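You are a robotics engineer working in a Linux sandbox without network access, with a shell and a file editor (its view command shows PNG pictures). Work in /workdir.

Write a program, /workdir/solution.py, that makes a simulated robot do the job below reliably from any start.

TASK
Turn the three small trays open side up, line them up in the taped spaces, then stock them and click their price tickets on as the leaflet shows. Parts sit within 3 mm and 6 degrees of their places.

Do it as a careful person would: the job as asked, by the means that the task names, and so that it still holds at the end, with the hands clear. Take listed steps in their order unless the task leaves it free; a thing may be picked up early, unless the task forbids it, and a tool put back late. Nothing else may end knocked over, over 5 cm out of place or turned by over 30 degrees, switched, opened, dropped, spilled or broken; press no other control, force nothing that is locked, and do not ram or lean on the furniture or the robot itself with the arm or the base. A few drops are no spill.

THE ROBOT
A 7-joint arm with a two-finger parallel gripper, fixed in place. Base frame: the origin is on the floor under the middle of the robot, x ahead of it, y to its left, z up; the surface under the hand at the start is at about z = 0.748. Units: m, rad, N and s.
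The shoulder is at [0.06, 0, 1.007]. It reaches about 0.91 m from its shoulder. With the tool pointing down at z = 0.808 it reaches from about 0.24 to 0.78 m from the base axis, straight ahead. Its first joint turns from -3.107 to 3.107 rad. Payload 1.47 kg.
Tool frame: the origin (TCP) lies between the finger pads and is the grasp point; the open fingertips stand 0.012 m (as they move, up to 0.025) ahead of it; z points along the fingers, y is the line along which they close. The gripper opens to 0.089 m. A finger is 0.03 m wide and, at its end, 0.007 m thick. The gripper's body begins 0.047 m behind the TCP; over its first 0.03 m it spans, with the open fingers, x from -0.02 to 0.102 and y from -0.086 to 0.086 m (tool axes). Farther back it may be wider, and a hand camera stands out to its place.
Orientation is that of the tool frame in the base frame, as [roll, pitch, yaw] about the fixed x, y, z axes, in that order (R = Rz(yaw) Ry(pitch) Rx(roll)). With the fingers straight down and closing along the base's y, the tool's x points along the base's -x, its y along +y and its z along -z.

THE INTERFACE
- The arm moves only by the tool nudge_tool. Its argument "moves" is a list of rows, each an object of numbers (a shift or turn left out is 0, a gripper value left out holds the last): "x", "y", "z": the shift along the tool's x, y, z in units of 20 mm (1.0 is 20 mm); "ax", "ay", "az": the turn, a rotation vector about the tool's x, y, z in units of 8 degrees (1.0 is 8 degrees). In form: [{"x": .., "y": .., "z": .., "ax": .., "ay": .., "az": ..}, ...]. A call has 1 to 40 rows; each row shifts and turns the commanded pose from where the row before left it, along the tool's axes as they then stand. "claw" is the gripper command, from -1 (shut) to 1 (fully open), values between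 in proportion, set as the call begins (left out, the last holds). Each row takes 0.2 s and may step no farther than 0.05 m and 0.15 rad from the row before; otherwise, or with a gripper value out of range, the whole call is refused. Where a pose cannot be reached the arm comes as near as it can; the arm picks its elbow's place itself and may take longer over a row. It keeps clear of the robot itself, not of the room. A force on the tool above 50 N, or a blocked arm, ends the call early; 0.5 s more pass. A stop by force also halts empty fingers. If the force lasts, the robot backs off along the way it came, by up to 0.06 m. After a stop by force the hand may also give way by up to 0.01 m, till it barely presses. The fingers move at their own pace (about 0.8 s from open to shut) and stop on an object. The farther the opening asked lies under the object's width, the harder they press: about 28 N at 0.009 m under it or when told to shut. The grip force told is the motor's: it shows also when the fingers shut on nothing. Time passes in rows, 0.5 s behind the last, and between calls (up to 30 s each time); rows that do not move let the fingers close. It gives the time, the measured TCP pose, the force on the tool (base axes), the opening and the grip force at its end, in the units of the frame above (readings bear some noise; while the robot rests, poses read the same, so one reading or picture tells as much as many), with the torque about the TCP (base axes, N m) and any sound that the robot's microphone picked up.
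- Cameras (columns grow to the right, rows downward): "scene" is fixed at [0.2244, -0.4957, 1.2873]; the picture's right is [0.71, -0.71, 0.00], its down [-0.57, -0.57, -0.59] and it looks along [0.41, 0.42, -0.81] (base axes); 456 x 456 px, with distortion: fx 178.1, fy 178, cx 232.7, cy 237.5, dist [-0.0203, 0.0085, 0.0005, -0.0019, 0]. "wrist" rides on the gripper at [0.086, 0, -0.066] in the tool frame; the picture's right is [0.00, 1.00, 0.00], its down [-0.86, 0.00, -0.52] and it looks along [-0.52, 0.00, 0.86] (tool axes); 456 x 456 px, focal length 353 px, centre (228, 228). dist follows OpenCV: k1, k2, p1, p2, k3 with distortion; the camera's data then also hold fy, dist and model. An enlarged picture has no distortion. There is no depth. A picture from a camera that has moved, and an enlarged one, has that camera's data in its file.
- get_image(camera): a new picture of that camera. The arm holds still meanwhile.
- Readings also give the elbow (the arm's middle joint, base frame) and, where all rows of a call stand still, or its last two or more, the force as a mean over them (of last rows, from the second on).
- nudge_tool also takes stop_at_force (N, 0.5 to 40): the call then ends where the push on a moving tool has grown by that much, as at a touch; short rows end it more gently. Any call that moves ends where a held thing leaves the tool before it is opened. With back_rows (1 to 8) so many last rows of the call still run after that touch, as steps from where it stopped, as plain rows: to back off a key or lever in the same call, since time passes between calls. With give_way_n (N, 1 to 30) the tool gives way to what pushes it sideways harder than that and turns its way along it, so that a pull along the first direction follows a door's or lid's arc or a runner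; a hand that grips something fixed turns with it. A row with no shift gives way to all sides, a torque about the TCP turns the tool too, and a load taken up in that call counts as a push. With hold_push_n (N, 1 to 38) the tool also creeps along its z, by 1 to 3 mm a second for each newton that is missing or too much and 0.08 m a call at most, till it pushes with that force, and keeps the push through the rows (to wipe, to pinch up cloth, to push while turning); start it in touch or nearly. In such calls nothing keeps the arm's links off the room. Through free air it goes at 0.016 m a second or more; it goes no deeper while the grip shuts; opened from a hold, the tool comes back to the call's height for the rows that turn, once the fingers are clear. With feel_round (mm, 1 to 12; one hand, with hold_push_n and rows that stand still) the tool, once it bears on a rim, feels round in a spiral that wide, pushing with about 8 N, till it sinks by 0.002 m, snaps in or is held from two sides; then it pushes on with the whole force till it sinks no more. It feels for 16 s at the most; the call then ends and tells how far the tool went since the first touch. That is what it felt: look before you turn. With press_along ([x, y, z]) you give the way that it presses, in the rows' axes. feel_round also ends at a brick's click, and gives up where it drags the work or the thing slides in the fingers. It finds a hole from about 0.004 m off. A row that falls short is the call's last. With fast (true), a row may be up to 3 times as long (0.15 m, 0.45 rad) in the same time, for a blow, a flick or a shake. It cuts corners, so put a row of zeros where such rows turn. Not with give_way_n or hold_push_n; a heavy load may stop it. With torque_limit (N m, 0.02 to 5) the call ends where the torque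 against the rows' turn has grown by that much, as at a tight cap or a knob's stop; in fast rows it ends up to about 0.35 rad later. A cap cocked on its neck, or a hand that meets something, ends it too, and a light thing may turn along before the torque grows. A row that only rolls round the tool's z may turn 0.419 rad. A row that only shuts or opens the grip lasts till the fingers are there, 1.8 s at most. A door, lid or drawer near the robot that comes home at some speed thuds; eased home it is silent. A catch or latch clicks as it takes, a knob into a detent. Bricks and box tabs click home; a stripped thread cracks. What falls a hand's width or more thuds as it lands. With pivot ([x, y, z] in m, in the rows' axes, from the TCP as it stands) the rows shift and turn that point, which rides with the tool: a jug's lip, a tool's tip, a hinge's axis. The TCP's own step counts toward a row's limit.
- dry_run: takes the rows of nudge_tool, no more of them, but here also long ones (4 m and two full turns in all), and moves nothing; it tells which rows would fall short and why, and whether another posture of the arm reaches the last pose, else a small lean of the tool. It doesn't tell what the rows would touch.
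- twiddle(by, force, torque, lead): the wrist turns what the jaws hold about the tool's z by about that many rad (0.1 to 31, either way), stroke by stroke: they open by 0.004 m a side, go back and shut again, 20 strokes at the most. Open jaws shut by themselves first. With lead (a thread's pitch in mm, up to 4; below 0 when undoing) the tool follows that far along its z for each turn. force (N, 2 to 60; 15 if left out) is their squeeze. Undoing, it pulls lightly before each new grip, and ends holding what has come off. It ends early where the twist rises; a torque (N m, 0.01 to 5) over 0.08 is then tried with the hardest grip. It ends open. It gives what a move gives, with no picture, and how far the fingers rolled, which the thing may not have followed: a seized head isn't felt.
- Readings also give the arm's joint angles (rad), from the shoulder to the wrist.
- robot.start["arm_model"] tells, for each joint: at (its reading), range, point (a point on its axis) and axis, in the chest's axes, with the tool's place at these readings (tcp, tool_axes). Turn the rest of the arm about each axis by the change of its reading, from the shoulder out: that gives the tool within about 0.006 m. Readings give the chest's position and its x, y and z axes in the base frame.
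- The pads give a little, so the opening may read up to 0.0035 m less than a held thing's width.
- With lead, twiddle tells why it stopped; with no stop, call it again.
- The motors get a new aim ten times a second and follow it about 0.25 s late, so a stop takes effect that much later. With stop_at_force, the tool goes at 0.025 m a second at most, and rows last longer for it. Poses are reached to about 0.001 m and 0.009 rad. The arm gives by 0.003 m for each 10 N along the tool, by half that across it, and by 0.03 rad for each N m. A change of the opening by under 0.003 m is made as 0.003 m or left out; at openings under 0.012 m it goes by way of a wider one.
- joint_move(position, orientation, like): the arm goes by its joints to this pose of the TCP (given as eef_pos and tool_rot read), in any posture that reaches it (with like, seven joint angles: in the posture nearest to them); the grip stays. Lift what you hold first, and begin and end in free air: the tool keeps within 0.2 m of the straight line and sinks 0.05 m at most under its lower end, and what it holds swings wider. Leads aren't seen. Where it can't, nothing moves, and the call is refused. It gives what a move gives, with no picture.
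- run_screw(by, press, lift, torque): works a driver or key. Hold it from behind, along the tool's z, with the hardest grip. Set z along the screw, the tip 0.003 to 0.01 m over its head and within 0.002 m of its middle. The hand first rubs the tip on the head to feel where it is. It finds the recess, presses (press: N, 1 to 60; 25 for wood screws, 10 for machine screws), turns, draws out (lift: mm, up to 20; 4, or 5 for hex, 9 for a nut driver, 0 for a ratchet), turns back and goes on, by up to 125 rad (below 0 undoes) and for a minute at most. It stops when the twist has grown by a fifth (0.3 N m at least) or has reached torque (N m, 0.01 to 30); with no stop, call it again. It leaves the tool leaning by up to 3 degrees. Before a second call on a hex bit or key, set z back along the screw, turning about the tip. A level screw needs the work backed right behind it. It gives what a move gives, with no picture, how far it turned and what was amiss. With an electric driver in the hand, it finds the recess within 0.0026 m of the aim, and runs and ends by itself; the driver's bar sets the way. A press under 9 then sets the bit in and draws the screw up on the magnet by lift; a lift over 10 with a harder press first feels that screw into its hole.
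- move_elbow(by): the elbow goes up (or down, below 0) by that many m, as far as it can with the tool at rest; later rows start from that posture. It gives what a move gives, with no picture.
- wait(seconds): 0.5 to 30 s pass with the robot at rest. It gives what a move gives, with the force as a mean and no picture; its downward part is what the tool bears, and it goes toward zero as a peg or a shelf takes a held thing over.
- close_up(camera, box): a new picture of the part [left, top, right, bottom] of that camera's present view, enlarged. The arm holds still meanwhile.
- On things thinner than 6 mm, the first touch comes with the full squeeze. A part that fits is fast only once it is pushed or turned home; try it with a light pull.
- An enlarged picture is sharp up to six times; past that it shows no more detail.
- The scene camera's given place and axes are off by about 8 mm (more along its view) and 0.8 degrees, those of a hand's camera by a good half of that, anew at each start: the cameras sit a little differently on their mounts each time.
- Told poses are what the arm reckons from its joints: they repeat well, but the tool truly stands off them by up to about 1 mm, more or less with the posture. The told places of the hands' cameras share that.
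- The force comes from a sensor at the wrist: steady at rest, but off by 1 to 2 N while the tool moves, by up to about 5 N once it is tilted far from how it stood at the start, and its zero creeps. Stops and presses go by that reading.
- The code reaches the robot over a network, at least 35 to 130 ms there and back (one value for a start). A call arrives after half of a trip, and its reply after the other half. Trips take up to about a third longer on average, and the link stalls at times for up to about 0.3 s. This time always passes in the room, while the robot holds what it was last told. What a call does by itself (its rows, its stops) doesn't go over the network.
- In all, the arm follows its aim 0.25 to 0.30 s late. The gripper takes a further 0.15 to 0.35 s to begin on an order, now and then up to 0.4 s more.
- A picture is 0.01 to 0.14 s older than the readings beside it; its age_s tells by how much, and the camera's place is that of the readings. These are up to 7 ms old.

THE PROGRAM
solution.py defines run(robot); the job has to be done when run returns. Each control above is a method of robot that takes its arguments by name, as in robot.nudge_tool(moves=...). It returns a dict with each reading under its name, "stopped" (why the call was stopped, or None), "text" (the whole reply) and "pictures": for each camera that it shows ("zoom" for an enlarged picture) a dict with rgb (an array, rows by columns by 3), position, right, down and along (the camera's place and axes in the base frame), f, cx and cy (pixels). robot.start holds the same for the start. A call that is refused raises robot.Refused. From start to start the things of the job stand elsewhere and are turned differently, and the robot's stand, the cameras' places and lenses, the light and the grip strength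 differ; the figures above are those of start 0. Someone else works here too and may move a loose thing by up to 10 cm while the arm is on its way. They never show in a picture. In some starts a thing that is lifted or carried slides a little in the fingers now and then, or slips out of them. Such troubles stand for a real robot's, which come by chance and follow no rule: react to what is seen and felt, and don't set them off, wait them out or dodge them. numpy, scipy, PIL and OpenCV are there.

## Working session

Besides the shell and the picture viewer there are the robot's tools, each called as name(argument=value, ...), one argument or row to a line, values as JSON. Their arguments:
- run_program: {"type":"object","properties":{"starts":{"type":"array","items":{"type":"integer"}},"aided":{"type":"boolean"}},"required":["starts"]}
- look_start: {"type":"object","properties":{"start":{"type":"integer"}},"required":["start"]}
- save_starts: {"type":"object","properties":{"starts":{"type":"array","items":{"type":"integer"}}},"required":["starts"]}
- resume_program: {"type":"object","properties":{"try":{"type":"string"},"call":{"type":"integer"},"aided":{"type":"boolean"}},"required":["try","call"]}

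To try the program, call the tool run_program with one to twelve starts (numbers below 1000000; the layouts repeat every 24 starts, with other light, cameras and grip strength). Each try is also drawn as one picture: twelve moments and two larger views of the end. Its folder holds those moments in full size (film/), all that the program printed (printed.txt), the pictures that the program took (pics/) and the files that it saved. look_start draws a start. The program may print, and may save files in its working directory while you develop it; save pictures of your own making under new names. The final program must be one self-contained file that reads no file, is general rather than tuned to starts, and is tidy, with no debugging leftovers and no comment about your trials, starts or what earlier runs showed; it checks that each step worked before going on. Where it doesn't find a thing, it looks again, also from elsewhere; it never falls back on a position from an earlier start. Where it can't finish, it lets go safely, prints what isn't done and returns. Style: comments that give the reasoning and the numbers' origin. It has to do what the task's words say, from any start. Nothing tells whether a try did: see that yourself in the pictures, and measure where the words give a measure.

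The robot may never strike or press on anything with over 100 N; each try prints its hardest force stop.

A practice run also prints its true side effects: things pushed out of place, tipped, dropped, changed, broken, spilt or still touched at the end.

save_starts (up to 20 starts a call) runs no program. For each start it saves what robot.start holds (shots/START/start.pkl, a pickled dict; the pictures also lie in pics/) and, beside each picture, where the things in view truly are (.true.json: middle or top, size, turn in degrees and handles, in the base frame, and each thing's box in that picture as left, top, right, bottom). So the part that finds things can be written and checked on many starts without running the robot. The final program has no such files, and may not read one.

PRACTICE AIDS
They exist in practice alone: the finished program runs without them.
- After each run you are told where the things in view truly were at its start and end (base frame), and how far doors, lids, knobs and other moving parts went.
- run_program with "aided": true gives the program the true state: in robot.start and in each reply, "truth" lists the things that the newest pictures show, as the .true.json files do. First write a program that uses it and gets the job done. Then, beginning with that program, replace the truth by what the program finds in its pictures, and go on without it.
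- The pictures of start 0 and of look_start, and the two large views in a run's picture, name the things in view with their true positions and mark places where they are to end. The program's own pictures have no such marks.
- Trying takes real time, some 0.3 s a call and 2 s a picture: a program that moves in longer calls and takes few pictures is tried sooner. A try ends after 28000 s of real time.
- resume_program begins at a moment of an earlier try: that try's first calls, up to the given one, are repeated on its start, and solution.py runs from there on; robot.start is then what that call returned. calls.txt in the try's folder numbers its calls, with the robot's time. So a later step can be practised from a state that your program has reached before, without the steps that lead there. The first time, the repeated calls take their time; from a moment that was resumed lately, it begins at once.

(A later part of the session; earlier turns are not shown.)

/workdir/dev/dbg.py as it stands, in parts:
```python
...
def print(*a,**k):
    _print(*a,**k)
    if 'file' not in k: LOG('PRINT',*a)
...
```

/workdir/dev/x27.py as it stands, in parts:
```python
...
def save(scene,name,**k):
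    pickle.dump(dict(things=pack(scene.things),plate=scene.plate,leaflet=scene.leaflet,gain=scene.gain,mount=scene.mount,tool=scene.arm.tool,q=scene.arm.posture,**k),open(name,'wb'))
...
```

View /workdir/tmp/a.png

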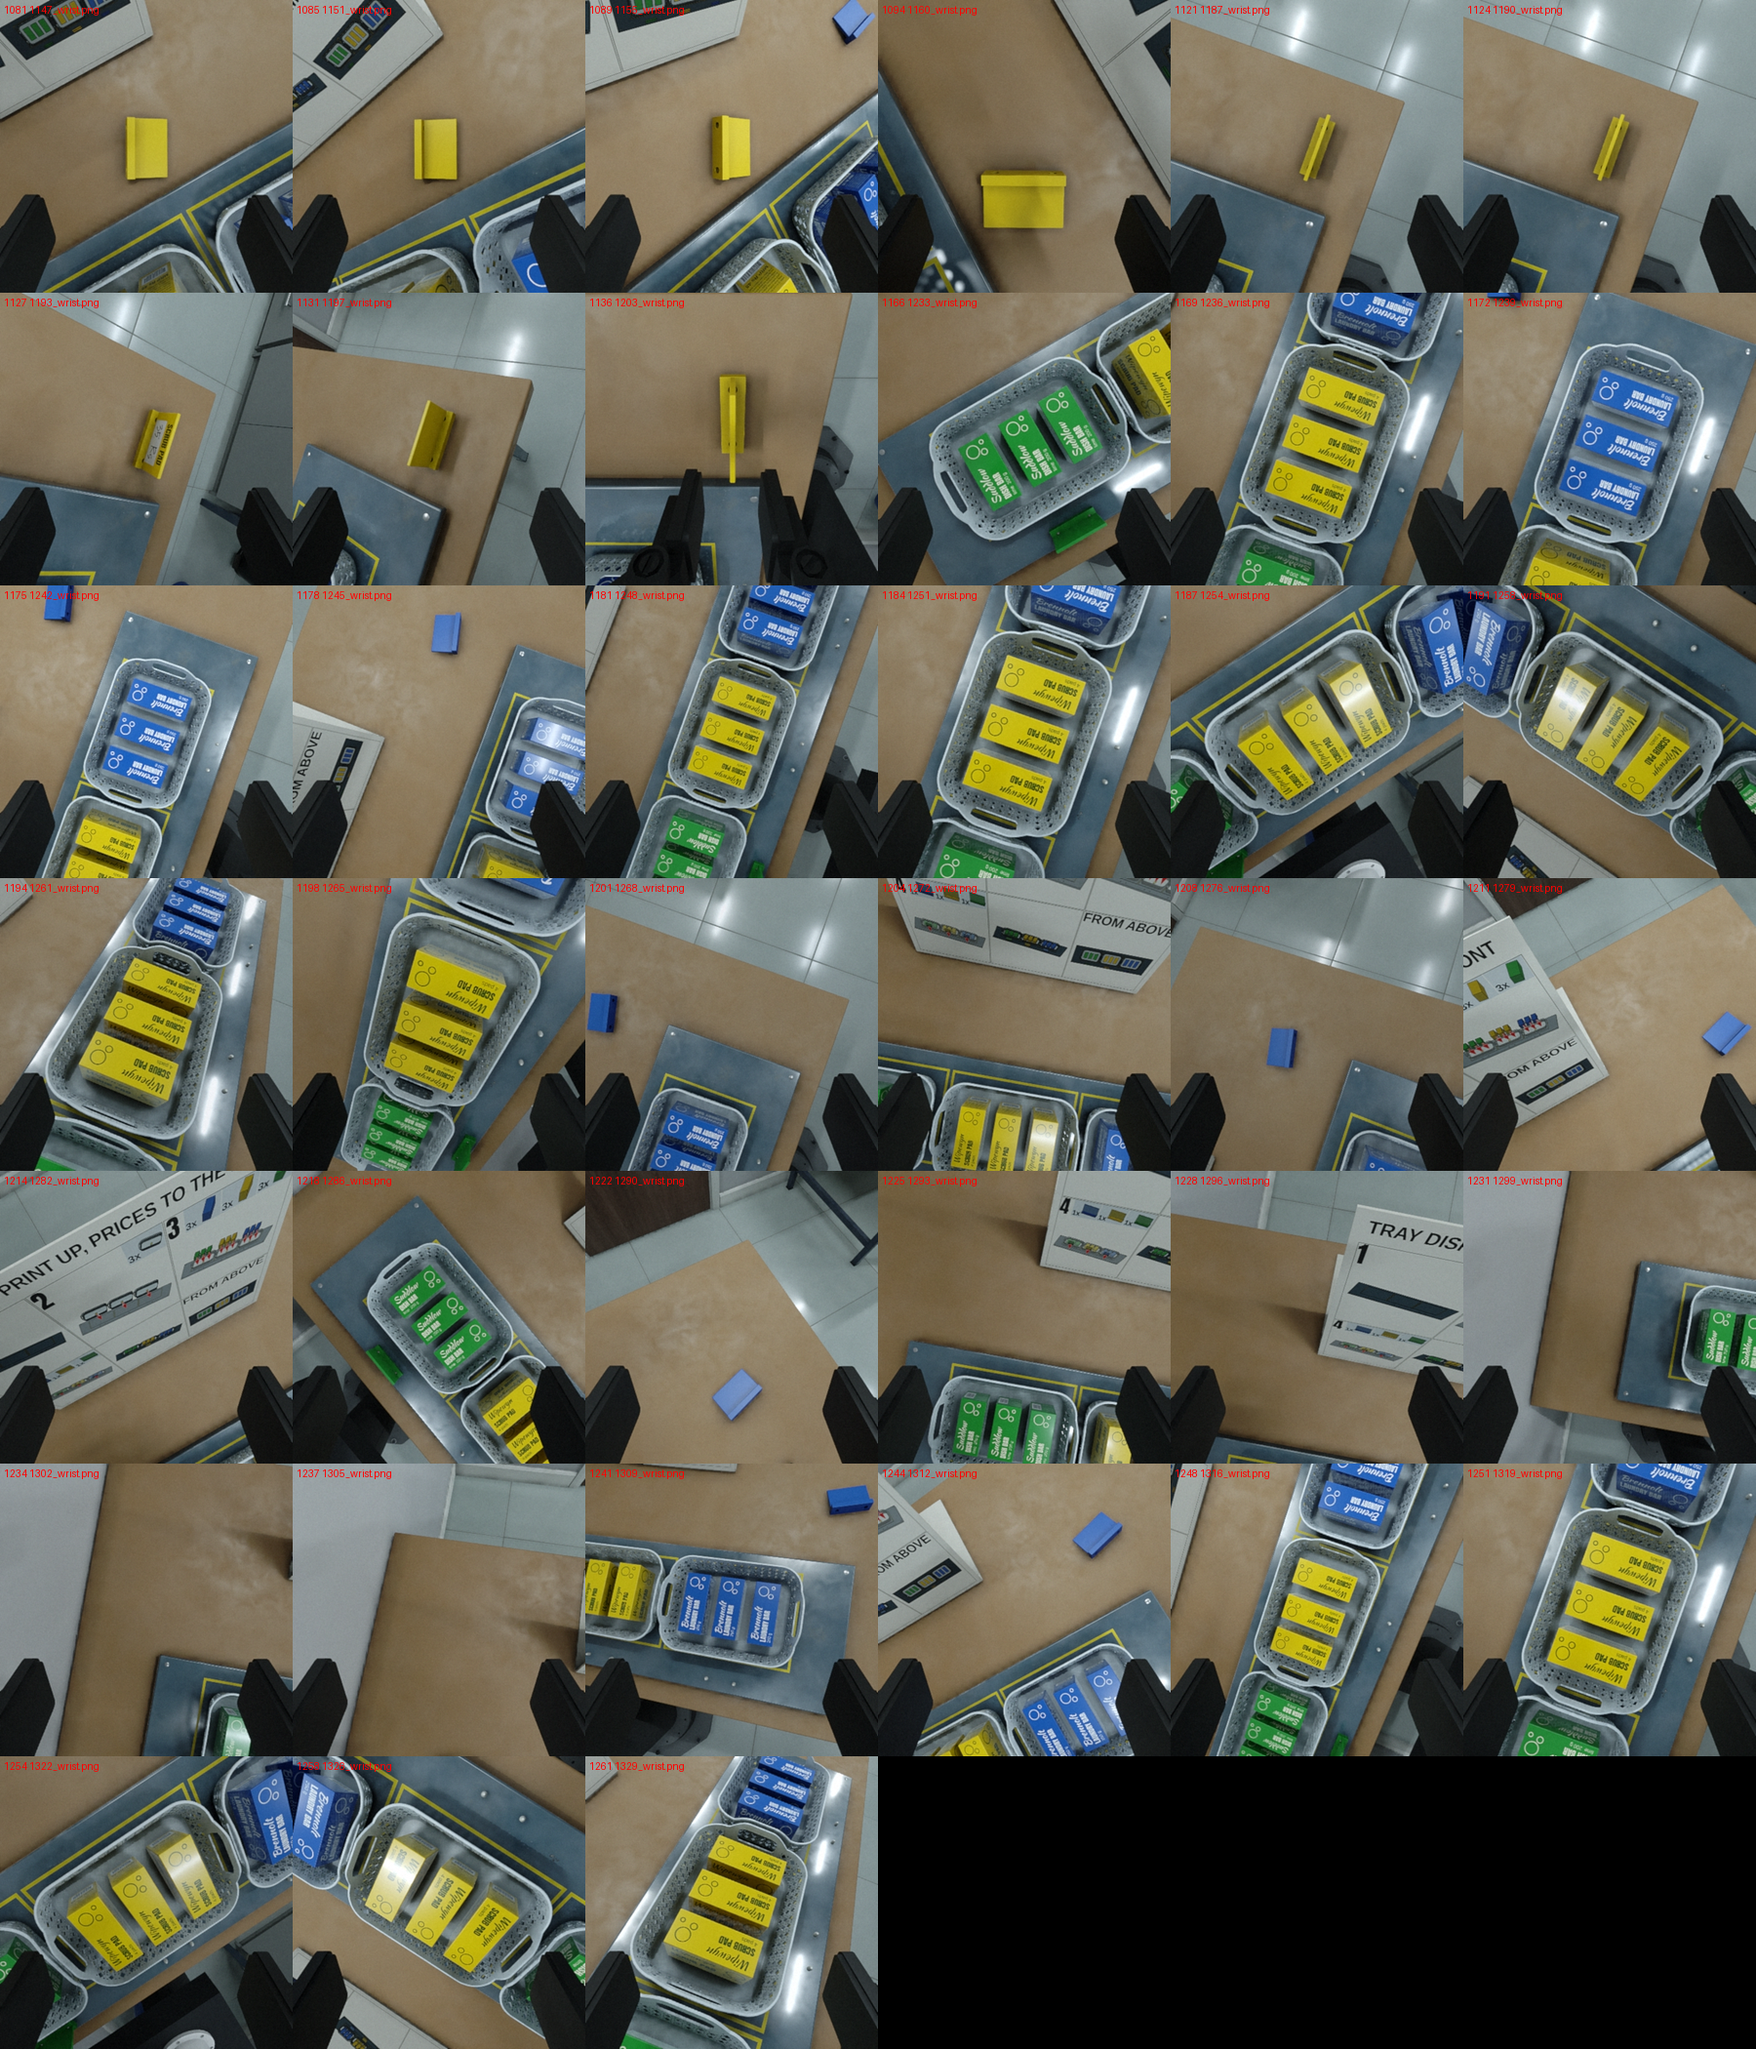

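```bash
cd /workdir && python - <<'E'
from PIL import Image
a=Image.open('runs/077_start187/film/06_1294s.png').convert('RGB');b=Image.open('runs/077_start187/film/11_3724s.png').convert('RGB')
print(a.size)
s=900
m=Image.new('RGB',(2*s,s));m.paste(a.resize((s,s),Image.LANCZOS),(0,0));m.paste(b.resize((s,s),Image.LANCZOS),(s,0));m.save('tmp/b.png')
E
grep -n "^def \|^class \|    def " solution.py | sed -n '95,200p'
```

```text
(640, 400)
871:    def misses(x):      # the mount is held lightly to its told accuracy
892:def tape_shift(view, plate):
895:    def misses(x):      # in pixels; a weak pull holds what the lines leave free
904:def find_leaflet(views, plate):
928:class Kinematics:
934:    def __init__(self, start):
944:    def forward(self, postures):
958:    def in_reach(self, T):
964:    def solve(self, poses, postures):
982:    def strain(self, q, near):
989:    def postures(self, T, near):
1003:    def follow(self, posture, poses):
1013:    def links(self, postures):
1025:class Arm:
1029:    def __init__(self, robot):
1034:    def read(self, reply):
1043:    def call(self, control, **arguments):
1049:    def rows(self, stops, step, angle):
1062:    def slide(self, *stops, step=0.03, pressing=False, **options):
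1078:    def swing(self, T, posture):
1092:    def claw(self, opening):
1096:    def grip(self, opening):
1100:    def picture(self):
1108:def viewpoint(target, toward, distance, side):
1117:def leaned(direction, azimuth, angle):
1121:def over(point, frame, middle, half):
1132:class Scene:
1135:    def __init__(self, arm):
1154:    def solids(self, *but):
1157:    def obstacles(self, *but):
1160:    def stock(self):
1168:    def all(self, kind, colour=None):
1172:    def loose(self, *but):
1175:    def missing(self, colour):
1179:    def renew(self, old, new):
1183:    def space(self, colour):
1189:    def outward(self, point):
1194:    def tray_at(self, point):
1198:    def inside(self, tray):
1201:    def floor(self, point):
1214:    def whim(self):
1218:    def clearance(self, postures, body, obstacles):
1224:    def routes(self, start, goal, body, *but, straight=False):
1232:        def clear(stops, gap=0.012, sag=0):
1239:        def drawn_in(q, part, swing):
1258:    def travel(self, T, posture, load=None):
1276:    def postures_along(self, path, near=None):
1287:    def posture_for(self, path, body, obstacles, margin):
1293:    def back_off(self):
1315:    def snap(self):
1320:    def go_look(self, target, distance, toward=Z, side=None):
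1342:    def view(self, target, distance, toward=Z):
1346:    def look(self, target, distance, toward=Z):
1349:    def in_plain_sight(self, point, view):
1354:    def notice(self, view):
1378:    def discover(self, view, colour):
1409:    def examine(self, colour, place, guess=None, reach=0.028):
1412:        def from_sides(*degrees):
1448:    def make_sure(self, things):
1454:    def tumbled(self, colour, place, reach, views):
1469:    def at_rest(self, thing, views, others):
1481:    def survey(self):
1488:    def search(self, colour, found):
1509:    def get_bearings(self):
1513:        def shoot(target, distance, side, lean=0):
1517:        def views():
1558:    def furnish(self, plate):
1584:class Grip:
1592:class Goal:
1600:class Reach:
1609:class Move:
1618:def pinch(cost, width, tip, y, z):
1624:def way_down(T, load, others):
1635:def reach_for(scene, thing, body, T, width, *but):
1663:def with_postures(scene, reach, near):
1671:def taking(scene, thing, grip, *but):
1677:def can_take(scene, grips, *but):
1682:def load_of(thing, grip):
1686:def plan_move(scene, thing, grips, goals, wanted=lambda goal: True):
1695:    def allowed(goal):
1718:def free_goals(scene, thing, state, lie=np.eye(4)):
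1741:def holds(arm, width):
1746:def take(scene, move):
1773:def bring(scene, move):
1784:def let_go(scene, move):
1793:def put(scene, move):
1804:def carry(scene, move, finish=put):
1844:def see_tray(scene, colour):
1871:def approach(scene, plans, *but):
1890:def hanging(scene, tray):
1896:def lift_handle(scene, tray, end):
1922:def drag_tray(scene, tray, goal):
1940:def at_rim(frame, point, pitch, gap, camera, depth=0.0):
1948:def raised_rim(degrees):
1957:def flip_plan(start, goal, aside, back, camera):
1982:def flip_tray(scene, tray, goal):
2013:def shift_tray(scene, tray, goal):
2040:def stage(scene, colour):
2045:def stage_tray(scene, colour):
2057:def turn_tray(scene, colour):
2066:def line_up_tray(scene, colour, aim=0.001):
2085:def carton_grips(carton, tilts=range(-60, 61, 12), alongs=(0, 0.02, -0.02), quarters=0):
2101:def slot(scene, colour, number):
2108:def move_toward(scene, carton, place, asides=(0,)):
2118:def carton_at(scene, colour, frame):
2124:def fetch_carton(scene, colour, frame):
```

View /workdir/tmp/b.png

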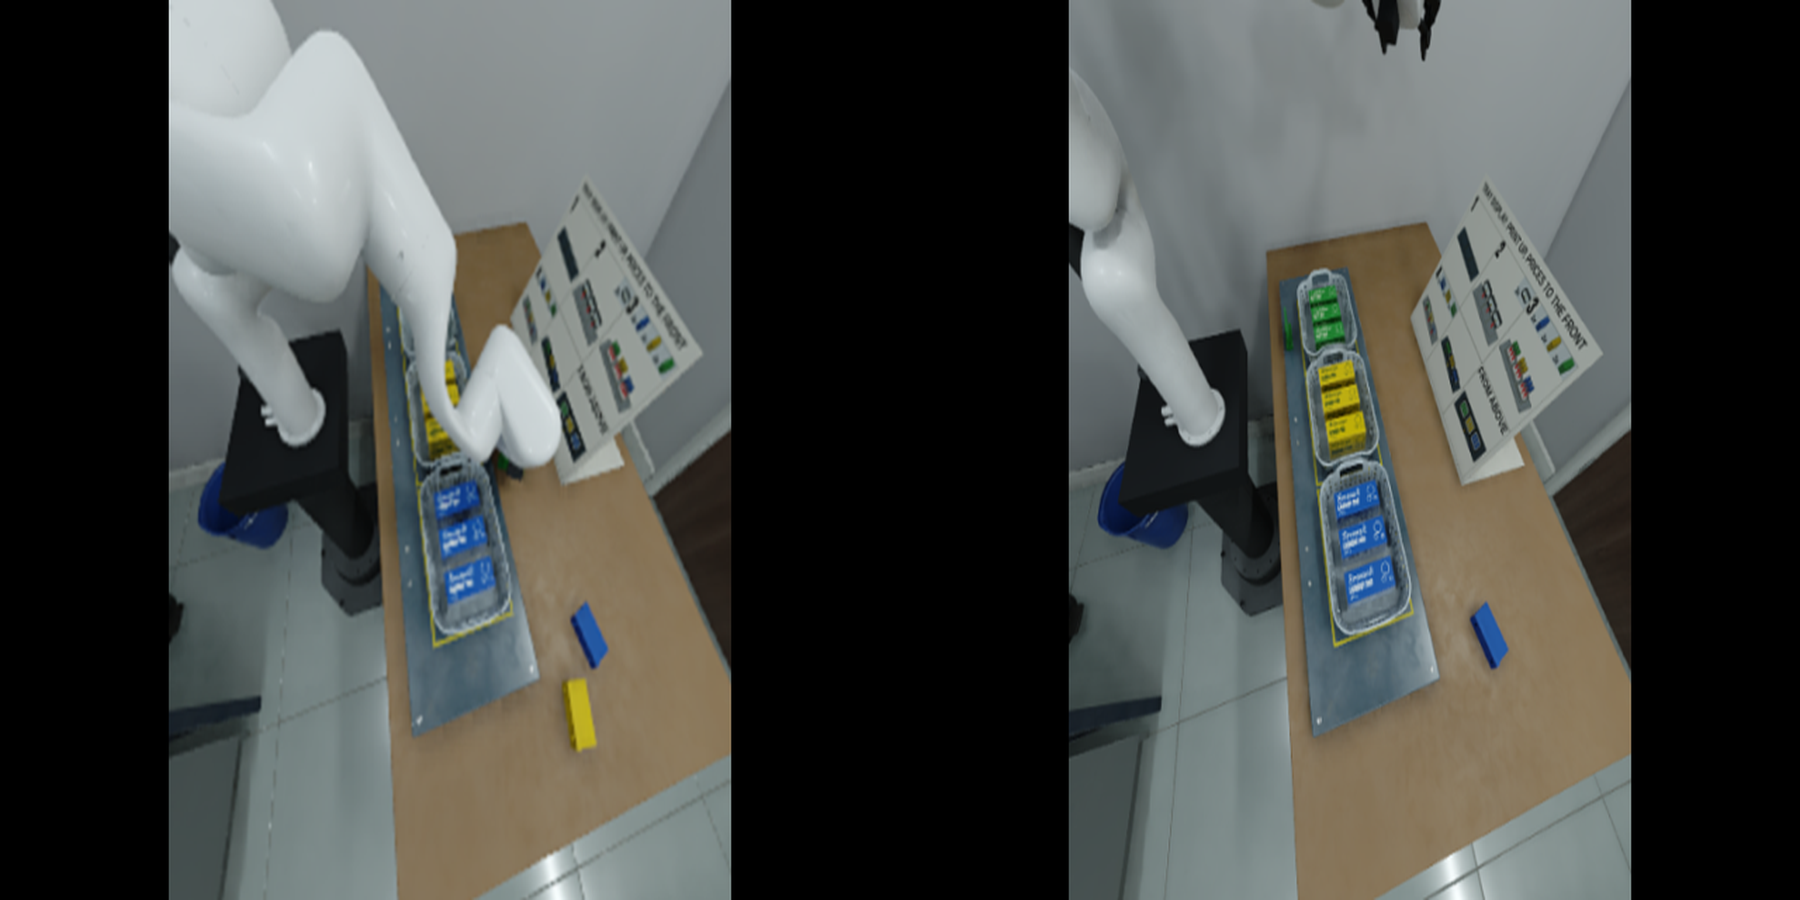

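```bash
cd /workdir && sed -n '1618,1842p' solution.py
```

```text
def pinch(cost, width, tip, y, z):
    """The grips, with the camera on either side, that have the fingertips' middle at `tip`."""
    place = tip - z * fingertip(width)
    return [Grip(cost, width, tool_pose(place, side * y, z)) for side in (1, -1)]


def way_down(T, load, others):
    """From above to a tool pose, in the plane of the pads; at a slant if the load lies under an
    overhang there. None if it can't get out."""
    for slant in (0, 20 * DEG, -20 * DEG):
        up = turn(T[:3, 1] * slant) @ unit(Z - T[2, 1] * T[:3, 1])
        path = between(shifted(T, LIFT * up), T, 6)
        if load.moved(path).spacing(others, 0) > load.moved(T).spacing(others, 0) - 0.003:
            return path
    return None


def reach_for(scene, thing, body, T, width, *but):
    """The way down to a tool pose at a thing whose body's frame is `body`, with the opening that
    leaves the most room; None if there is no room. Gaps under 6 mm cost, but not those to the
    ground, whose height is known to a millimetre. They cost more after moves have failed, and a
    pose that has failed twice is given up."""
    failed = sum(apart(T, other) < 0.01 and np.linalg.norm(twist(T, other)) < 10 * DEG
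                 for other in scene.botched)
    if failed > 1 or T[2, 2] > DOWNWARD or not scene.arm.model.in_reach(T):
        return None
    others, own = scene.walls + scene.column + scene.solids(thing, *but), thing.shape.moved(body)
    shut = hand(width).moved(T)
    if shut.spacing(scene.ground) < 0.0005 or PALM.moved(T).spacing(scene.stock()) < 0.003:
        return None
    path, most, rooms = way_down(T, own.moved(inverse(T)), others), shut.spacing(others, 0.006), []
    if path is None or most <= 0:
        return None
    for side in (0.012, 0.0065, 0.004, 0.0018):
        opening = round(min(width + 2 * side, OPEN), 4)
        swept = hand(opening).moved(path)
        if swept.spacing(scene.ground) > 0.0005:
            rooms.append((min(most, swept.spacing(others + own, 0.006)), opening))
            if rooms[-1][0] == most:
                break
    room, opening = max(rooms, default=(0, 0))
    cost = (0.006 - room) / 0.002 * (1 + 2 * len(scene.botched)) + 3 * failed
    return Reach(path, opening, cost) if room > 0.0005 else None


def with_postures(scene, reach, near):
    postures = scene.postures_along(reach.path, near)
    if postures is None:
        return None
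    strain = scene.arm.model.strain(postures[-1], near)
    return replace(reach, postures=postures, cost=reach.cost + strain)


def taking(scene, thing, grip, *but):
    """The hand's way to a grip, with the arm's postures, or None."""
    take = reach_for(scene, thing, thing.body, thing.body @ grip.tool, grip.width, *but)
    return with_postures(scene, take, scene.arm.posture) if take else None


def can_take(scene, grips, *but):
    """Tells of a goal whether the thing could be taken from there by one of the grips."""
    return lambda goal: any(taking(scene, goal.thing, grip, *but) for grip in grips)


def load_of(thing, grip):
    return thing.shape.moved(inverse(grip.tool))


def plan_move(scene, thing, grips, goals, wanted=lambda goal: True):
    """The cheapest move of a thing by one of the grips to one of the goals, or None. A goal has to
    be `wanted` too, which is asked last because it may take long."""
    grips, goals = (sorted([replace(choice, cost=choice.cost + scene.whim()) for choice in choices],
                           key=lambda choice: choice.cost) for choices in (grips, goals))
    best, others = None, scene.walls + scene.solids(thing)
    ups = np.reshape([goal.body[2, :3] for goal in goals], (-1, 3))

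    @lru_cache(maxsize=None)
    def allowed(goal):
        return thing.shape.moved(goal.body).spacing(others, 0) > -0.004 and wanted(goal)

    for grip in [grip for grip in grips if (ups @ grip.tool[:3, 2] < DOWNWARD).any()]:
        if best and grip.cost + goals[0].cost >= best.cost:
            break
        take = taking(scene, thing, grip)
        for goal in goals if take else []:
            cost = grip.cost + take.cost + goal.cost
            if best and cost >= best.cost:
                break
            put = reach_for(scene, thing, goal.body, goal.body @ grip.tool, grip.width)
            if not put or best and cost + put.cost >= best.cost or not allowed(goal):
                continue
            put = with_postures(scene, put, take.postures[0])
            if not put or best and cost + put.cost >= best.cost:
                continue
            body = hand(grip.width) + load_of(thing, grip)
            if any(scene.routes(take.postures[0], put.postures[0], body, thing, straight=True)):
                best = Move(cost + put.cost, thing, grip, goal, take, put)
    return best


def free_goals(scene, thing, state, lie=np.eye(4)):
    """Goals on the bench behind the plate and beside its ends; `lie` is the frame of a thing that
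    is to be askew, on such a spot. The cheapest have much room round them, and are near the
    thing, far from the bench's edges, and 0.55 m from the shoulder, where the hand can lean any
    way."""
    spots = [(x, y) for x in (0.17, 0.205) for y in np.arange(-0.52, 0.53, 0.04)]
    spots += [(x, y) for x in np.arange(-0.11, 0.14, 0.04) for y in (-0.51, 0.51)]
    patch = Solid.of(((-0.04, -0.04, 0), (0.04, 0.04, 0.05)))
    others, goals = scene.walls + scene.solids(thing), []
    for x, y in spots:
        spot = scene.plate @ pose((x, y, -PLATE_THICK))
        room, place = patch.moved(spot).spacing(others, 0.04), spot[:3, 3]
        if room > 0.015:
            radius = np.linalg.norm((place - scene.arm.model.shoulder)[:2])
            cost = (30 * (0.04 - room) + 3 * apart(spot, thing.frame) + 8 * abs(radius - 0.55)
                    + 15 * max(0, 0.15 - x + BENCH_X[0]) + 15 * max(0, 0.15 + abs(y) - BENCH_Y))
            for degrees in range(0, 360, 30):
                resting = replace(thing, state=state, frame=spot @ spun(Z * degrees * DEG) @ lie,
                                  new="askew" in (state, thing.state))
                goals.append(Goal(cost, resting, resting.body))
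    return goals


def holds(arm, width):
    """Whether the fingers are shut on something that wide. The pads give by up to 3.5 mm."""
    return arm.holding and width - 0.0045 < arm.gap < width + 0.003


def take(scene, move):
    """Shuts the fingers on the thing. A last picture on the way shows whether it is still there;
    being at a slant, that picture is true to 3 mm only."""
    arm, thing, path = scene.arm, move.thing, move.take.path
    scene.botched.append(path[-1])      # struck off again unless the hand is at fault
    scene.travel(path[0], move.take.postures[0])
    arm.grip(move.take.opening)
    thing.new = True
    view, others = scene.snap(), scene.obstacles(thing)
    fit = refine(thing, [view], others, reaches=FINE)
    share, coloured = cover(fit, view, others)
    there = fit.quality >= 0.45 and coloured >= 0.25 and near(fit.frame, thing.frame, 0.004, 5)
    if share > 0.3 and not there:
        scene.botched.pop()
        scene.notice(view)
        raise Trouble(f"the {thing} isn't where it was")
    arm.slide(path[1])
    if arm.slide(path[-1], step=0.004, stop_at_force=5) and apart(arm.tool, path[-1]) > 0.003:
        raise Trouble(f"the fingers met something at the {thing}")
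    arm.grip(move.grip.width - SQUEEZE if move.grip.width > 0.02 else 0)
    if not holds(arm, move.grip.width):
        raise Trouble(f"the fingers missed the {thing}")
    scene.botched.pop()
    scene.renew(thing, None)
    scene.taken = thing


def bring(scene, move):
    """Lifts the held thing and carries it over its place."""
    arm = scene.arm
    arm.slide(move.take.path[-2], step=0.005)
    arm.slide(move.take.path[0], step=0.015)
    if holds(arm, move.grip.width):
        scene.travel(move.put.path[0], move.put.postures[0], load_of(move.thing, move.grip))
    if not holds(arm, move.grip.width):
        raise Trouble(f"the {move.thing} has slipped")


def let_go(scene, move):
    arm = scene.arm
    arm.grip(move.put.opening)
    scene.renew(None, move.goal.thing)
    scene.taken = None
    arm.slide(move.put.path[-2], step=0.006)
    arm.slide(move.put.path[0], step=0.02)


def put(scene, move):
    """Sets the held thing down. It is let go 0.5 mm over its place: pressing it on would push it
    aside, as the arm gives askew."""
    arm, path = scene.arm, shifted(move.put.path, 0.0005 * Z)
    arm.slide(path[1])
    if arm.slide(path[-2], step=0.005, stop_at_force=5) or (
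            arm.slide(path[-1], step=0.002, stop_at_force=3) and apart(arm.tool, path[-1]) > 0.012):
        raise Trouble(f"the {move.thing} " + ("met something" if arm.holding else "has slipped"))
    let_go(scene, move)


def carry(scene, move, finish=put):
    """Makes a move. If it fails with the thing still in the hand, that goes back where it was.
    For a small correction the thing is raised by just 2 mm."""
    arm, start, end = scene.arm, move.take.path[-1], move.put.path[-1]
    take(scene, move)
    if finish is put and apart(start, end) < 0.012 and np.linalg.norm(twist(start, end)) < 15 * DEG:
        arm.slide(*shifted(np.array([start, end]), 0.002 * Z), shifted(end, 0.0005 * Z), step=0.002)
        return let_go(scene, move)
    try:
        bring(scene, move)
        finish(scene, move)
        scene.failures, scene.botched = 0, []
    except Trouble:
        if holds(arm, move.grip.width):
            scene.botched.append(end)
            rise = max(0.005, (move.put.path[0] - arm.tool)[2, 3])
            arm.slide(shifted(arm.tool, rise * Z), step=0.01)
            scene.travel(move.take.path[0], move.take.postures[0], load_of(move.thing, move.grip))
            put(scene, replace(move, goal=Goal(0, move.thing, move.thing.body), put=move.take))
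        raise


# ----------------------------------------------------------------------------------- the trays

# An upturned tray stands on its handles, so its long rims are 14 mm off the plate. One finger goes
# under the far rim and levers it up while the studs hold the near rim; the other finger then shuts
# on the wall, and the hand swings the tray over.
STAGE_X = STUD_X + 0.094            # the tray's middle for that: its rim 9 mm from the studs
RIM_DEPTH = 0.022                   # how far the fingers reach over the rim
# The tray's angle, the hand's pitch (degrees), and how far the finger has been pushed in.
LEVER = ((5, 50, 0.002), (10, 48, 0.004), (15, 46, 0.008), (22, 43, 0.016), (30, 39, 0.022),
         (40, 34, 0.025), (50, 30, 0.025))
# The hand then shuts in steps: its opening, and how much nearer the rim comes as the tray rears up.
SHUT = ((0.062, 0.010), (0.036, 0.020))
WALL = 0.004                        # the opening that is shut on the wall, rim and all
# As steep as leaves the upper finger 4 mm over the tray: the hand then clears the cartons behind.
HOOK_PITCH, HOOK_HEIGHT = 51, 0.0078
CLEAR = 0.010                       # under a tray that is swung over; it may hang 5 mm low
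```

```bash
cd /workdir && sed -n '2290,2591p' solution.py
```

```text
        arm.slide(shifted(arm.aim, push * (1.2e-4, 1.2e-4, 0) - 0.0015 * Z), pressing=True)
        if last:
            break
    return entered


def feel_seat(arm, seat):
    """The tool's pose with the held ticket on its studs, allowing for how far that has slid down
    in the fingers. Set down 8 mm aside, the ticket touches the studs' tops 7 mm over its seat."""
    aside = seat @ pose(0.008 * X)
    arm.slide(shifted(aside, (SAG["ticket"] + 0.010) * Z))
    if not arm.slide(shifted(aside, 0.002 * Z), step=0.002, stop_at_force=3) or not arm.holding:
        raise Trouble("the ticket hasn't touched its studs")
    aside, seat = shifted(np.array([aside, seat]), Z * ((arm.tool - seat)[2, 3] - 0.007))
    arm.slide(shifted(aside, 0.025 * Z), shifted(seat, 0.045 * Z))
    return seat


def click(scene, move):
    """Presses the held ticket on its studs, and tries it with a pull of 4 to 8 N (it comes off at
    17 N). Its place in the hand is less sure along the card than across."""
    arm = scene.arm
    seat = feel_seat(arm, move.put.path[-1])
    for along, across in ((0, 0), (2, 0), (-2, 0), (0, 2), (0, -2), (4, 0), (-4, 0)):
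        above = shifted(seat @ pose((along / 1000, across / 1000, 0)), (STUD_HEIGHT + 0.003) * Z)
        if arm.slide(above, step=0.005, stop_at_force=6):
            raise Trouble(f"the {move.thing} has slid in the fingers")
        free = arm.force
        arm.slide(shifted(above, -0.005 * Z), step=0.002, stop_at_force=8)
        if push_on(arm, seat, free):
            break
        arm.slide(shifted(arm.tool, 0.004 * Z), pressing=True)
    else:
        raise Trouble(f"the {move.thing} doesn't find its studs")
    seated = arm.tool
    arm.slide(seated, shifted(seated, 0.003 * Z), step=0.005, pressing=True)
    if (arm.tool - seated)[2, 3] > 0.001:
        raise Trouble(f"the {move.thing} hasn't clicked on")
    arm.slide(seated)
    let_go(scene, move)
    scene.clicked.add(move.thing.colour)


def fit_ticket(scene, colour):
    seat = studs(scene, colour)
    for _ in range(10):
        clear_up(scene)
        ticket = see_ticket(scene, colour)
        if ticket.state == "askew":
            continue
        if (colour in scene.clicked and ticket.state == "up" and near(ticket.frame, seat, 0.003, 3)
                and same_way(ticket.frame, seat)):
            return
        scene.clicked.discard(colour)
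        seated = replace(ticket, state="up", frame=seat)
        if any(thing.solid.spacing(seated.solid) < 0.02 for thing in scene.loose(ticket)):
            make_room(scene, seated.solid, 0.02, ticket)
            continue
        goal = Goal(0, seated, seat)
        move = ticket.state == "up" and plan_move(scene, ticket, pressing_grips(), [goal])
        if move:
            carry(scene, move, click)
        else:
            stand_ticket(scene, ticket)
    raise Trouble(f"the {colour} ticket doesn't come on its studs")


# ------------------------------------------- things that are out of reach, in the way or askew

def any_grips(thing):
    """Grips from all sides, for a thing that lies anyhow."""
    if thing.kind == "carton":
        return [grip for quarters in range(4)
                for grip in carton_grips(thing, range(-90, 91, 15), (0, 0.03, -0.03), quarters)]
    grips = [replace(grip, tool=spun(Z * half) @ grip.tool)
             for grip in lying_grips() for half in (0, np.pi)]
    for angle, depth in product(np.arange(0, 360, 20) * DEG, (0.010, 0.003)):
        cost, across, along = 200 * (0.010 - depth), turn(Y * angle) @ Z, turn(X * angle) @ Z
        for height in (0.005, 0.025, 0.042):
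            grips += pinch(cost, TICKET_LENGTH, Z * height + depth * across, Y, across)
        for y in (0, 0.025, -0.025):
            for width, height in ((CARD, 0.038), (FOOT_WIDTH, FOOT_HEIGHT / 2)):
                grips += pinch(cost, width, np.array([0, y, height]) + depth * along, X, along)
    return grips


def set_aside(scene, thing, wanted=lambda goal: True):
    """A move that takes a thing to a free spot as it is, or None. One that is askew is let go
    just over the bench, and falls as it will."""
    if thing.state != "askew":
        grips = (carton_grips(thing) if thing.kind == "carton"
                 else standing_grips() if thing.state == "up" else lying_grips())
        move = plan_move(scene, thing, grips, free_goals(scene, thing, thing.state), wanted)
        if move:
            return move
    under, goals = np.r_[thing.centre[:2], np.vstack(thing.parts())[:, 2].min()], []
    for fall in (0.001, 0.008, 0.016):
        lie = shifted(thing.body, fall * Z - under)
        goals += [replace(goal, cost=goal.cost + 200 * fall)
                  for goal in free_goals(scene, thing, "askew", lie)]
    return plan_move(scene, thing, any_grips(thing), goals, wanted)


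def make_room(scene, solid, gap, *but):
    """Sets the nearest loose thing that is within `gap` of a solid down on a free spot. One that is
    wedged in is slid out, or else the next thing has to go: up to a carton's pitch farther, or two
    in a tray."""
    def distance(thing):
        return thing.solid.spacing(solid, 1)

    for thing in sorted(scene.loose(*but), key=distance):
        if distance(thing) < gap + CARTON_PITCH * (2 if scene.tray_at(thing.place) else 1):
            move = set_aside(scene, thing, lambda goal: distance(goal.thing) > gap + CARTON_PITCH)
            if move:
                carry(scene, move)
            if move or distance(thing) < gap and drag(scene, thing):
                return
    raise Trouble("there is no room for the hand")


def press_and_slide(arm, force, start, *stops):
    """Presses the fingertips on what is at `start`, and takes it along by their friction."""
    arm.slide(shifted(start, 0.015 * Z))
    if arm.slide(shifted(start, 0.003 * Z), step=0.003, stop_at_force=5):
        raise Trouble("the fingers met something too early")
    depth, free = 0.0, arm.force[2]
    for _ in range(4):      # the arm gives by 0.3 mm for each newton
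        depth += min(0.003, 0.0003 * (1.6 * force - arm.force[2] + free))
        arm.slide(shifted(start, -depth * Z), step=0.003)
        if arm.force[2] - free > force:
            break
    else:
        raise Trouble("the fingers found nothing to press on")
    for stop in stops:
        arm.slide(shifted(stop, -depth * Z), step=0.012)
    arm.slide(shifted(stops[-1], 0.07 * Z))


def slides(scene, thing):
    """Ways to slide a thing to where it is nearer or has more room, best first: where the fingers
    press, the way it goes, and how far the hand leans."""
    corners, tray = np.vstack(thing.parts()), scene.tray_at(thing.place)
    around = [other.solid for other in scene.things if other is not thing]
    around = [solid.above(corners[:, 2].min() + 0.004)
              for solid in around + [scene.ground + scene.walls]]
    raised = sum(around, Solid())

    def awkward(solid):
        middle = solid.frames[0, :3, 3]
        radius = np.linalg.norm((middle - scene.arm.model.shoulder)[:2])
        return (30 * max(0, abs(radius - 0.5) - 0.2)
                + 60 * sum(0.025 - solid.spacing(other, 0.025) for other in around)
                + (15 * np.linalg.norm((middle - tray.place)[:2]) if tray else 0))

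    # The fingers press on a carton's upper face or on a lying ticket's card.
    if thing.kind == "carton":
        face = flat(*thing.centre[:2], corners[:, 2].max(), yaw_of(thing.frame))
        spots = lattice((0, 0.03, -0.03), (0, 0.010, -0.010), 0)
    else:
        face, spots = thing.body, lattice(-CARD / 2, (0, 0.02, -0.02), (0.028, 0.040))
    trials = []
    for azimuth, length in product(np.arange(0, 360, 30) * DEG, (0.015, 0.03, 0.05, 0.08)):
        way = length * heading(yaw_of(thing.frame) + azimuth)
        swept = thing.solid.moved([pose(part * way) for part in (0.25, 0.5, 0.75, 1)])
        gain = awkward(thing.solid) - awkward(thing.solid.moved(pose(way))) - 5 * length
        level = all(scene.floor(corner + way) == scene.floor(thing.place) for corner in corners)
        if gain > 0.2 and level and swept.spacing(raised) > min(0.004, thing.solid.spacing(raised)):
            for spot, lean in product(spots.reshape(-1, 3), (0, 15, 30, 40, 50)):
                # A carton that is pulled across tips, unless the fingers press on its rear side.
                across = np.sin(azimuth) * (thing.kind == "carton")
                cost = (lean / 60 + 15 * np.hypot(*spot[:2]) + abs(across) + 60 * across * spot[1]
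                        - gain + scene.whim())
                trials.append((cost, apply(face, spot), way, lean * DEG))
    return [trial[1:] for trial in sorted(trials, key=lambda trial: trial[0])]


def drag(scene, thing):
    """Slides a thing that lies flat under the fingertips, if there is a way."""
    on_long_face = thing.kind == "carton" and np.abs(thing.body[2, 1:3]).max() > np.cos(5 * DEG)
    if not on_long_face and thing.state != "lying":
        return False
    arm, gap, outward = scene.arm, 0.014, scene.outward(thing.place)
    sideways = heading(outward + np.pi / 2)
    for spot, way, lean in slides(scene, thing):
        z = leaned(-Z, outward, -lean)
        lower_edge = np.cross(sideways, z) * FINGER_HALF * (lean > 0)
        start = tool_pose(spot - lower_edge - z * fingertip(gap), -sideways, z)
        path = [shifted(start, by) for by in (0.07 * Z, 0 * Z, way / 2, way, way + 0.07 * Z)]
        postures = scene.posture_for(path, hand(gap), scene.obstacles(thing), 0.002)
        if postures is not None and hand(gap).moved(start).spacing(thing.solid) > -0.002:
            scene.travel(path[0], postures[0])
            arm.grip(gap)
            scene.renew(thing, replace(thing, frame=shifted(thing.frame, way), new=True))
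            press_and_slide(arm, 3, start, shifted(start, way))
            scene.look(thing.place + way, 0.35)
            return True
    return False


def part_trays(scene, thing):
    """Gets out a thing that has fallen between the corners of two trays, by sliding the outer one
    50 mm aside; the plate has 90 mm to spare there. The tray's next check lines it up again.
    Gives whether the thing was in such a place."""
    y = apply(inverse(scene.plate), thing.centre)[1]
    colour = "green" if y > 0 else "blue"
    tray, aside = scene.all("tray", colour)[0], scene.space(colour) @ pose(0.05 * np.sign(y) * Y)
    if (abs(abs(y) - SPACE_PITCH / 2) > 0.05 or thing.solid.spacing(tray.solid) > 0.025
            or scene.tray_at(thing.place) or near(tray.frame, aside, 0.025, 10)):
        return False
    shift_tray(scene, tray, aside)
    thing = scene.examine(thing.colour, thing.place, thing)
    move = thing and set_aside(scene, thing)
    if move:
        carry(scene, move)
    return True


def advance(scene, thing, move):
    """Makes the move. If none was found, the thing is slid out, or else a neighbour has to go."""
    if move:
        carry(scene, move)
    elif not drag(scene, thing) and not part_trays(scene, thing):
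        make_room(scene, thing.solid, 0.04, thing)


def right_up(scene, thing):
    """Stands a thing that is askew on a free spot. If the hand can't turn it so far, a ticket is
    laid down, and a carton stood on its end, from where it can be taken by any two sides."""
    grips = any_grips(thing)
    move = plan_move(scene, thing, grips, free_goals(scene, thing, "up"))
    if not move and thing.kind == "ticket":
        move = plan_move(scene, thing, grips, free_goals(scene, thing, "lying"))
    elif not move:
        middle = Z * CARTON[thing.colour][0] / 2
        ends = [pose(middle, turn(Y * side * np.pi / 2)) @ pose(-thing.middle) for side in (1, -1)]
        goals = [goal for lie in ends for goal in free_goals(scene, thing, "askew", lie)]
        can_lay = can_take(scene, carton_grips(thing, (-45, 45), (0.03, -0.03)), thing)
        move = plan_move(scene, thing, grips, goals, can_lay)
    advance(scene, thing, move or set_aside(scene, thing))


def clear_up(scene):
    """Finds what has slipped, and rights all that lies askew, from the top down."""
    lost, scene.taken = scene.taken, None
    if lost:
        for colour in SPACES:       # it may have knocked a tray aside
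            see_tray(scene, colour)
        scene.search(lost.colour, lambda: lost.kind not in scene.missing(lost.colour))
    for _ in range(6):
        scene.make_sure([thing for thing in scene.loose() if thing.new])
        askew = [thing for thing in scene.loose() if thing.state == "askew"]
        if not askew:
            return
        right_up(scene, max(askew, key=lambda thing: thing.centre[2]))
    raise Trouble("something stays askew")


# ------------------------------------------------------------------------------------- the job

TRIES = 10      # for a step, with no move made in between; three times as many in all


def steps(scene):
    """The job's steps in their order: what each is to do, and the function that does it. The outer
    trays make room first, and the middle one is turned first."""
    listed = [("find the plate", scene.get_bearings), ("look over the bench", scene.survey)]
    for words, step, colours in (
            ("slide the tray for the {} cartons up to the studs", stage_tray,
             ("green", "blue", "yellow")),
            ("turn the tray for the {} cartons", turn_tray, ("yellow", "green", "blue")),
            ("line up the tray for the {} cartons", line_up_tray, SPACES),
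            ("stock the {} cartons", stock_tray, SPACES),
            ("click the {} ticket on", fit_ticket, SPACES),
            ("check the {} cartons and their tray", partial(stock_tray, allowed=0.002), SPACES)):
        listed += [(words.format(colour), partial(step, scene, colour)) for colour in colours]
    return listed


def attempt(scene, words, step):
    """Gives whether the step got done. A picture with too little in it may make a fit raise an
    error; that is met like any other trouble, by backing off and looking again."""
    for _ in range(3 * TRIES):
        try:
            step()
            scene.failures, scene.botched = 0, []
            return True
        except (Trouble, ValueError, IndexError, cv2.error) as trouble:
            print(f"Trying to {words}: {trouble}.")
            scene.failures += 1
            scene.back_off()
            if scene.failures == TRIES:
                break
    return False


def run(robot):
    scene = Scene(Arm(robot))
    left = steps(scene)
    while left and attempt(scene, *left[0]):
        left.pop(0)
    print("Not done: " + "; ".join(words for words, _ in left) + "." if left else "All done.")
```

```bash
cd /workdir && for s in 178 179 180 181 182 183 184 185 186 187 188 198; do echo -n "$s:$(ls runs | grep -c "_start$s$") "; cmp -s solution.py runs/077_start$s/solution.py && echo -n "same " ; done; echo; for s in 178 180 181 182 183 184 185 186 188 198; do echo "== $s"; cat runs/077_start$s/printed.txt; done; sed -n '1293,1314p' solution.py; python - <<'E'
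import re
L=[l.split() for l in open('runs/077_start179/calls.txt')]
# back_off begins with a wait that follows a nudge and is not followed by a picture
for i in range(1,len(L)-1):
    if L[i][3]=='wait' and L[i+1][3]!='get_image': print(L[i-1],L[i],L[i+1])
E
ls runs/077_start179/film
```

```text
178:1 same 179:1 same 180:1 same 181:1 same 182:1 same 183:1 same 184:1 same 185:1 same 186:1 same 187:1 same 188:1 same 198:1 same 
== 178
Trying to slide the tray for the green cartons up to the studs: the fingers found nothing to press on.
Trying to stock the green cartons: stopped in row 5: the held thing left the tool; the commanded pose is now the measured one.
Trying to stock the blue cartons: stopped in row 5: the held thing left the tool; the commanded pose is now the measured one.
All done.
== 180
All done.
== 181
Trying to stock the green cartons: the fingers met something at the green carton.
All done.
== 182
All done.
== 183
All done.
== 184
All done.
== 185
All done.
== 186
All done.
== 188
All done.
== 198
Trying to line up the tray for the green cartons: the fingers missed the tray's wall.
All done.
    def back_off(self):
        """After trouble: sets down what the hand may hold, opens a little, and rises."""
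        arm = self.arm
        for _ in range(3):
            try:
                arm.call(arm.robot.wait, seconds=0.5)
                if arm.holding:
                    height = arm.aim[2, 3] - PLATE_TOP + PLATE_THICK
                    low, bench = (shifted(arm.aim, -Z * max(0, height - left)) for left in (0.2, 0))
                    arm.slide(low, pressing=True)
                    arm.slide(bench, step=0.003, stop_at_force=4, pressing=True)
                    arm.grip(min(OPEN, arm.gap + 0.008))
                back = arm.aim @ pose(-0.02 * Z)
                arm.slide(back, shifted(back @ pose(-0.02 * Z), 0.06 * Z), step=0.01, pressing=True)
                return
            except Trouble as trouble:
                if arm.short and not arm.holding:       # it is as high as it reaches
                    return
                print(f"While backing off: {trouble}.")

    # Looking

['466', '660.5', 's', 'nudge_tool'] ['467', '661.6', 's', 'wait'] ['468', '664.3', 's', 'nudge_tool']
['505', '714.5', 's', 'joint_move'] ['506', '715.5', 's', 'wait'] ['507', '718.0', 's', 'nudge_tool']
['682', '946.0', 's', 'nudge_tool'] ['683', '947.1', 's', 'wait'] ['684', '949.7', 's', 'nudge_tool']
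['781', '1073.8', 's', 'joint_move'] ['782', '1074.9', 's', 'wait'] ['783', '1077.4', 's', 'nudge_tool']
['883', '1199.9', 's', 'nudge_tool'] ['884', '1200.9', 's', 'wait'] ['885', '1203.7', 's', 'nudge_tool']
00_0s.png
01_44s.png
02_105s.png
03_168s.png
04_259s.png
05_397s.png
06_614s.png
07_758s.png
08_934s.png
09_1151s.png
10_1418s.png
11_1711s.png
```

View /workdir/runs/077_start179/film.png

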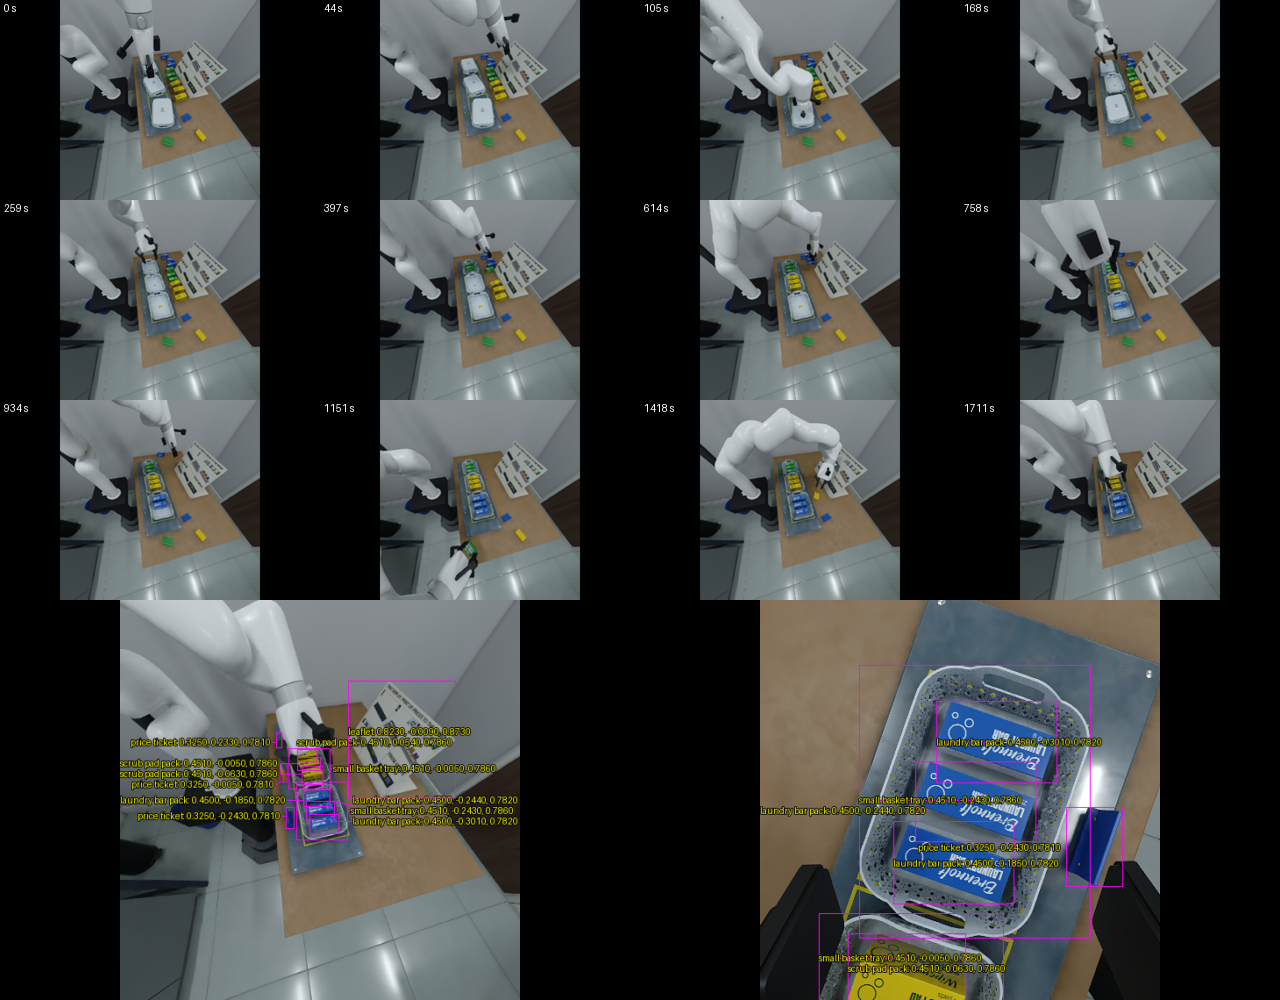

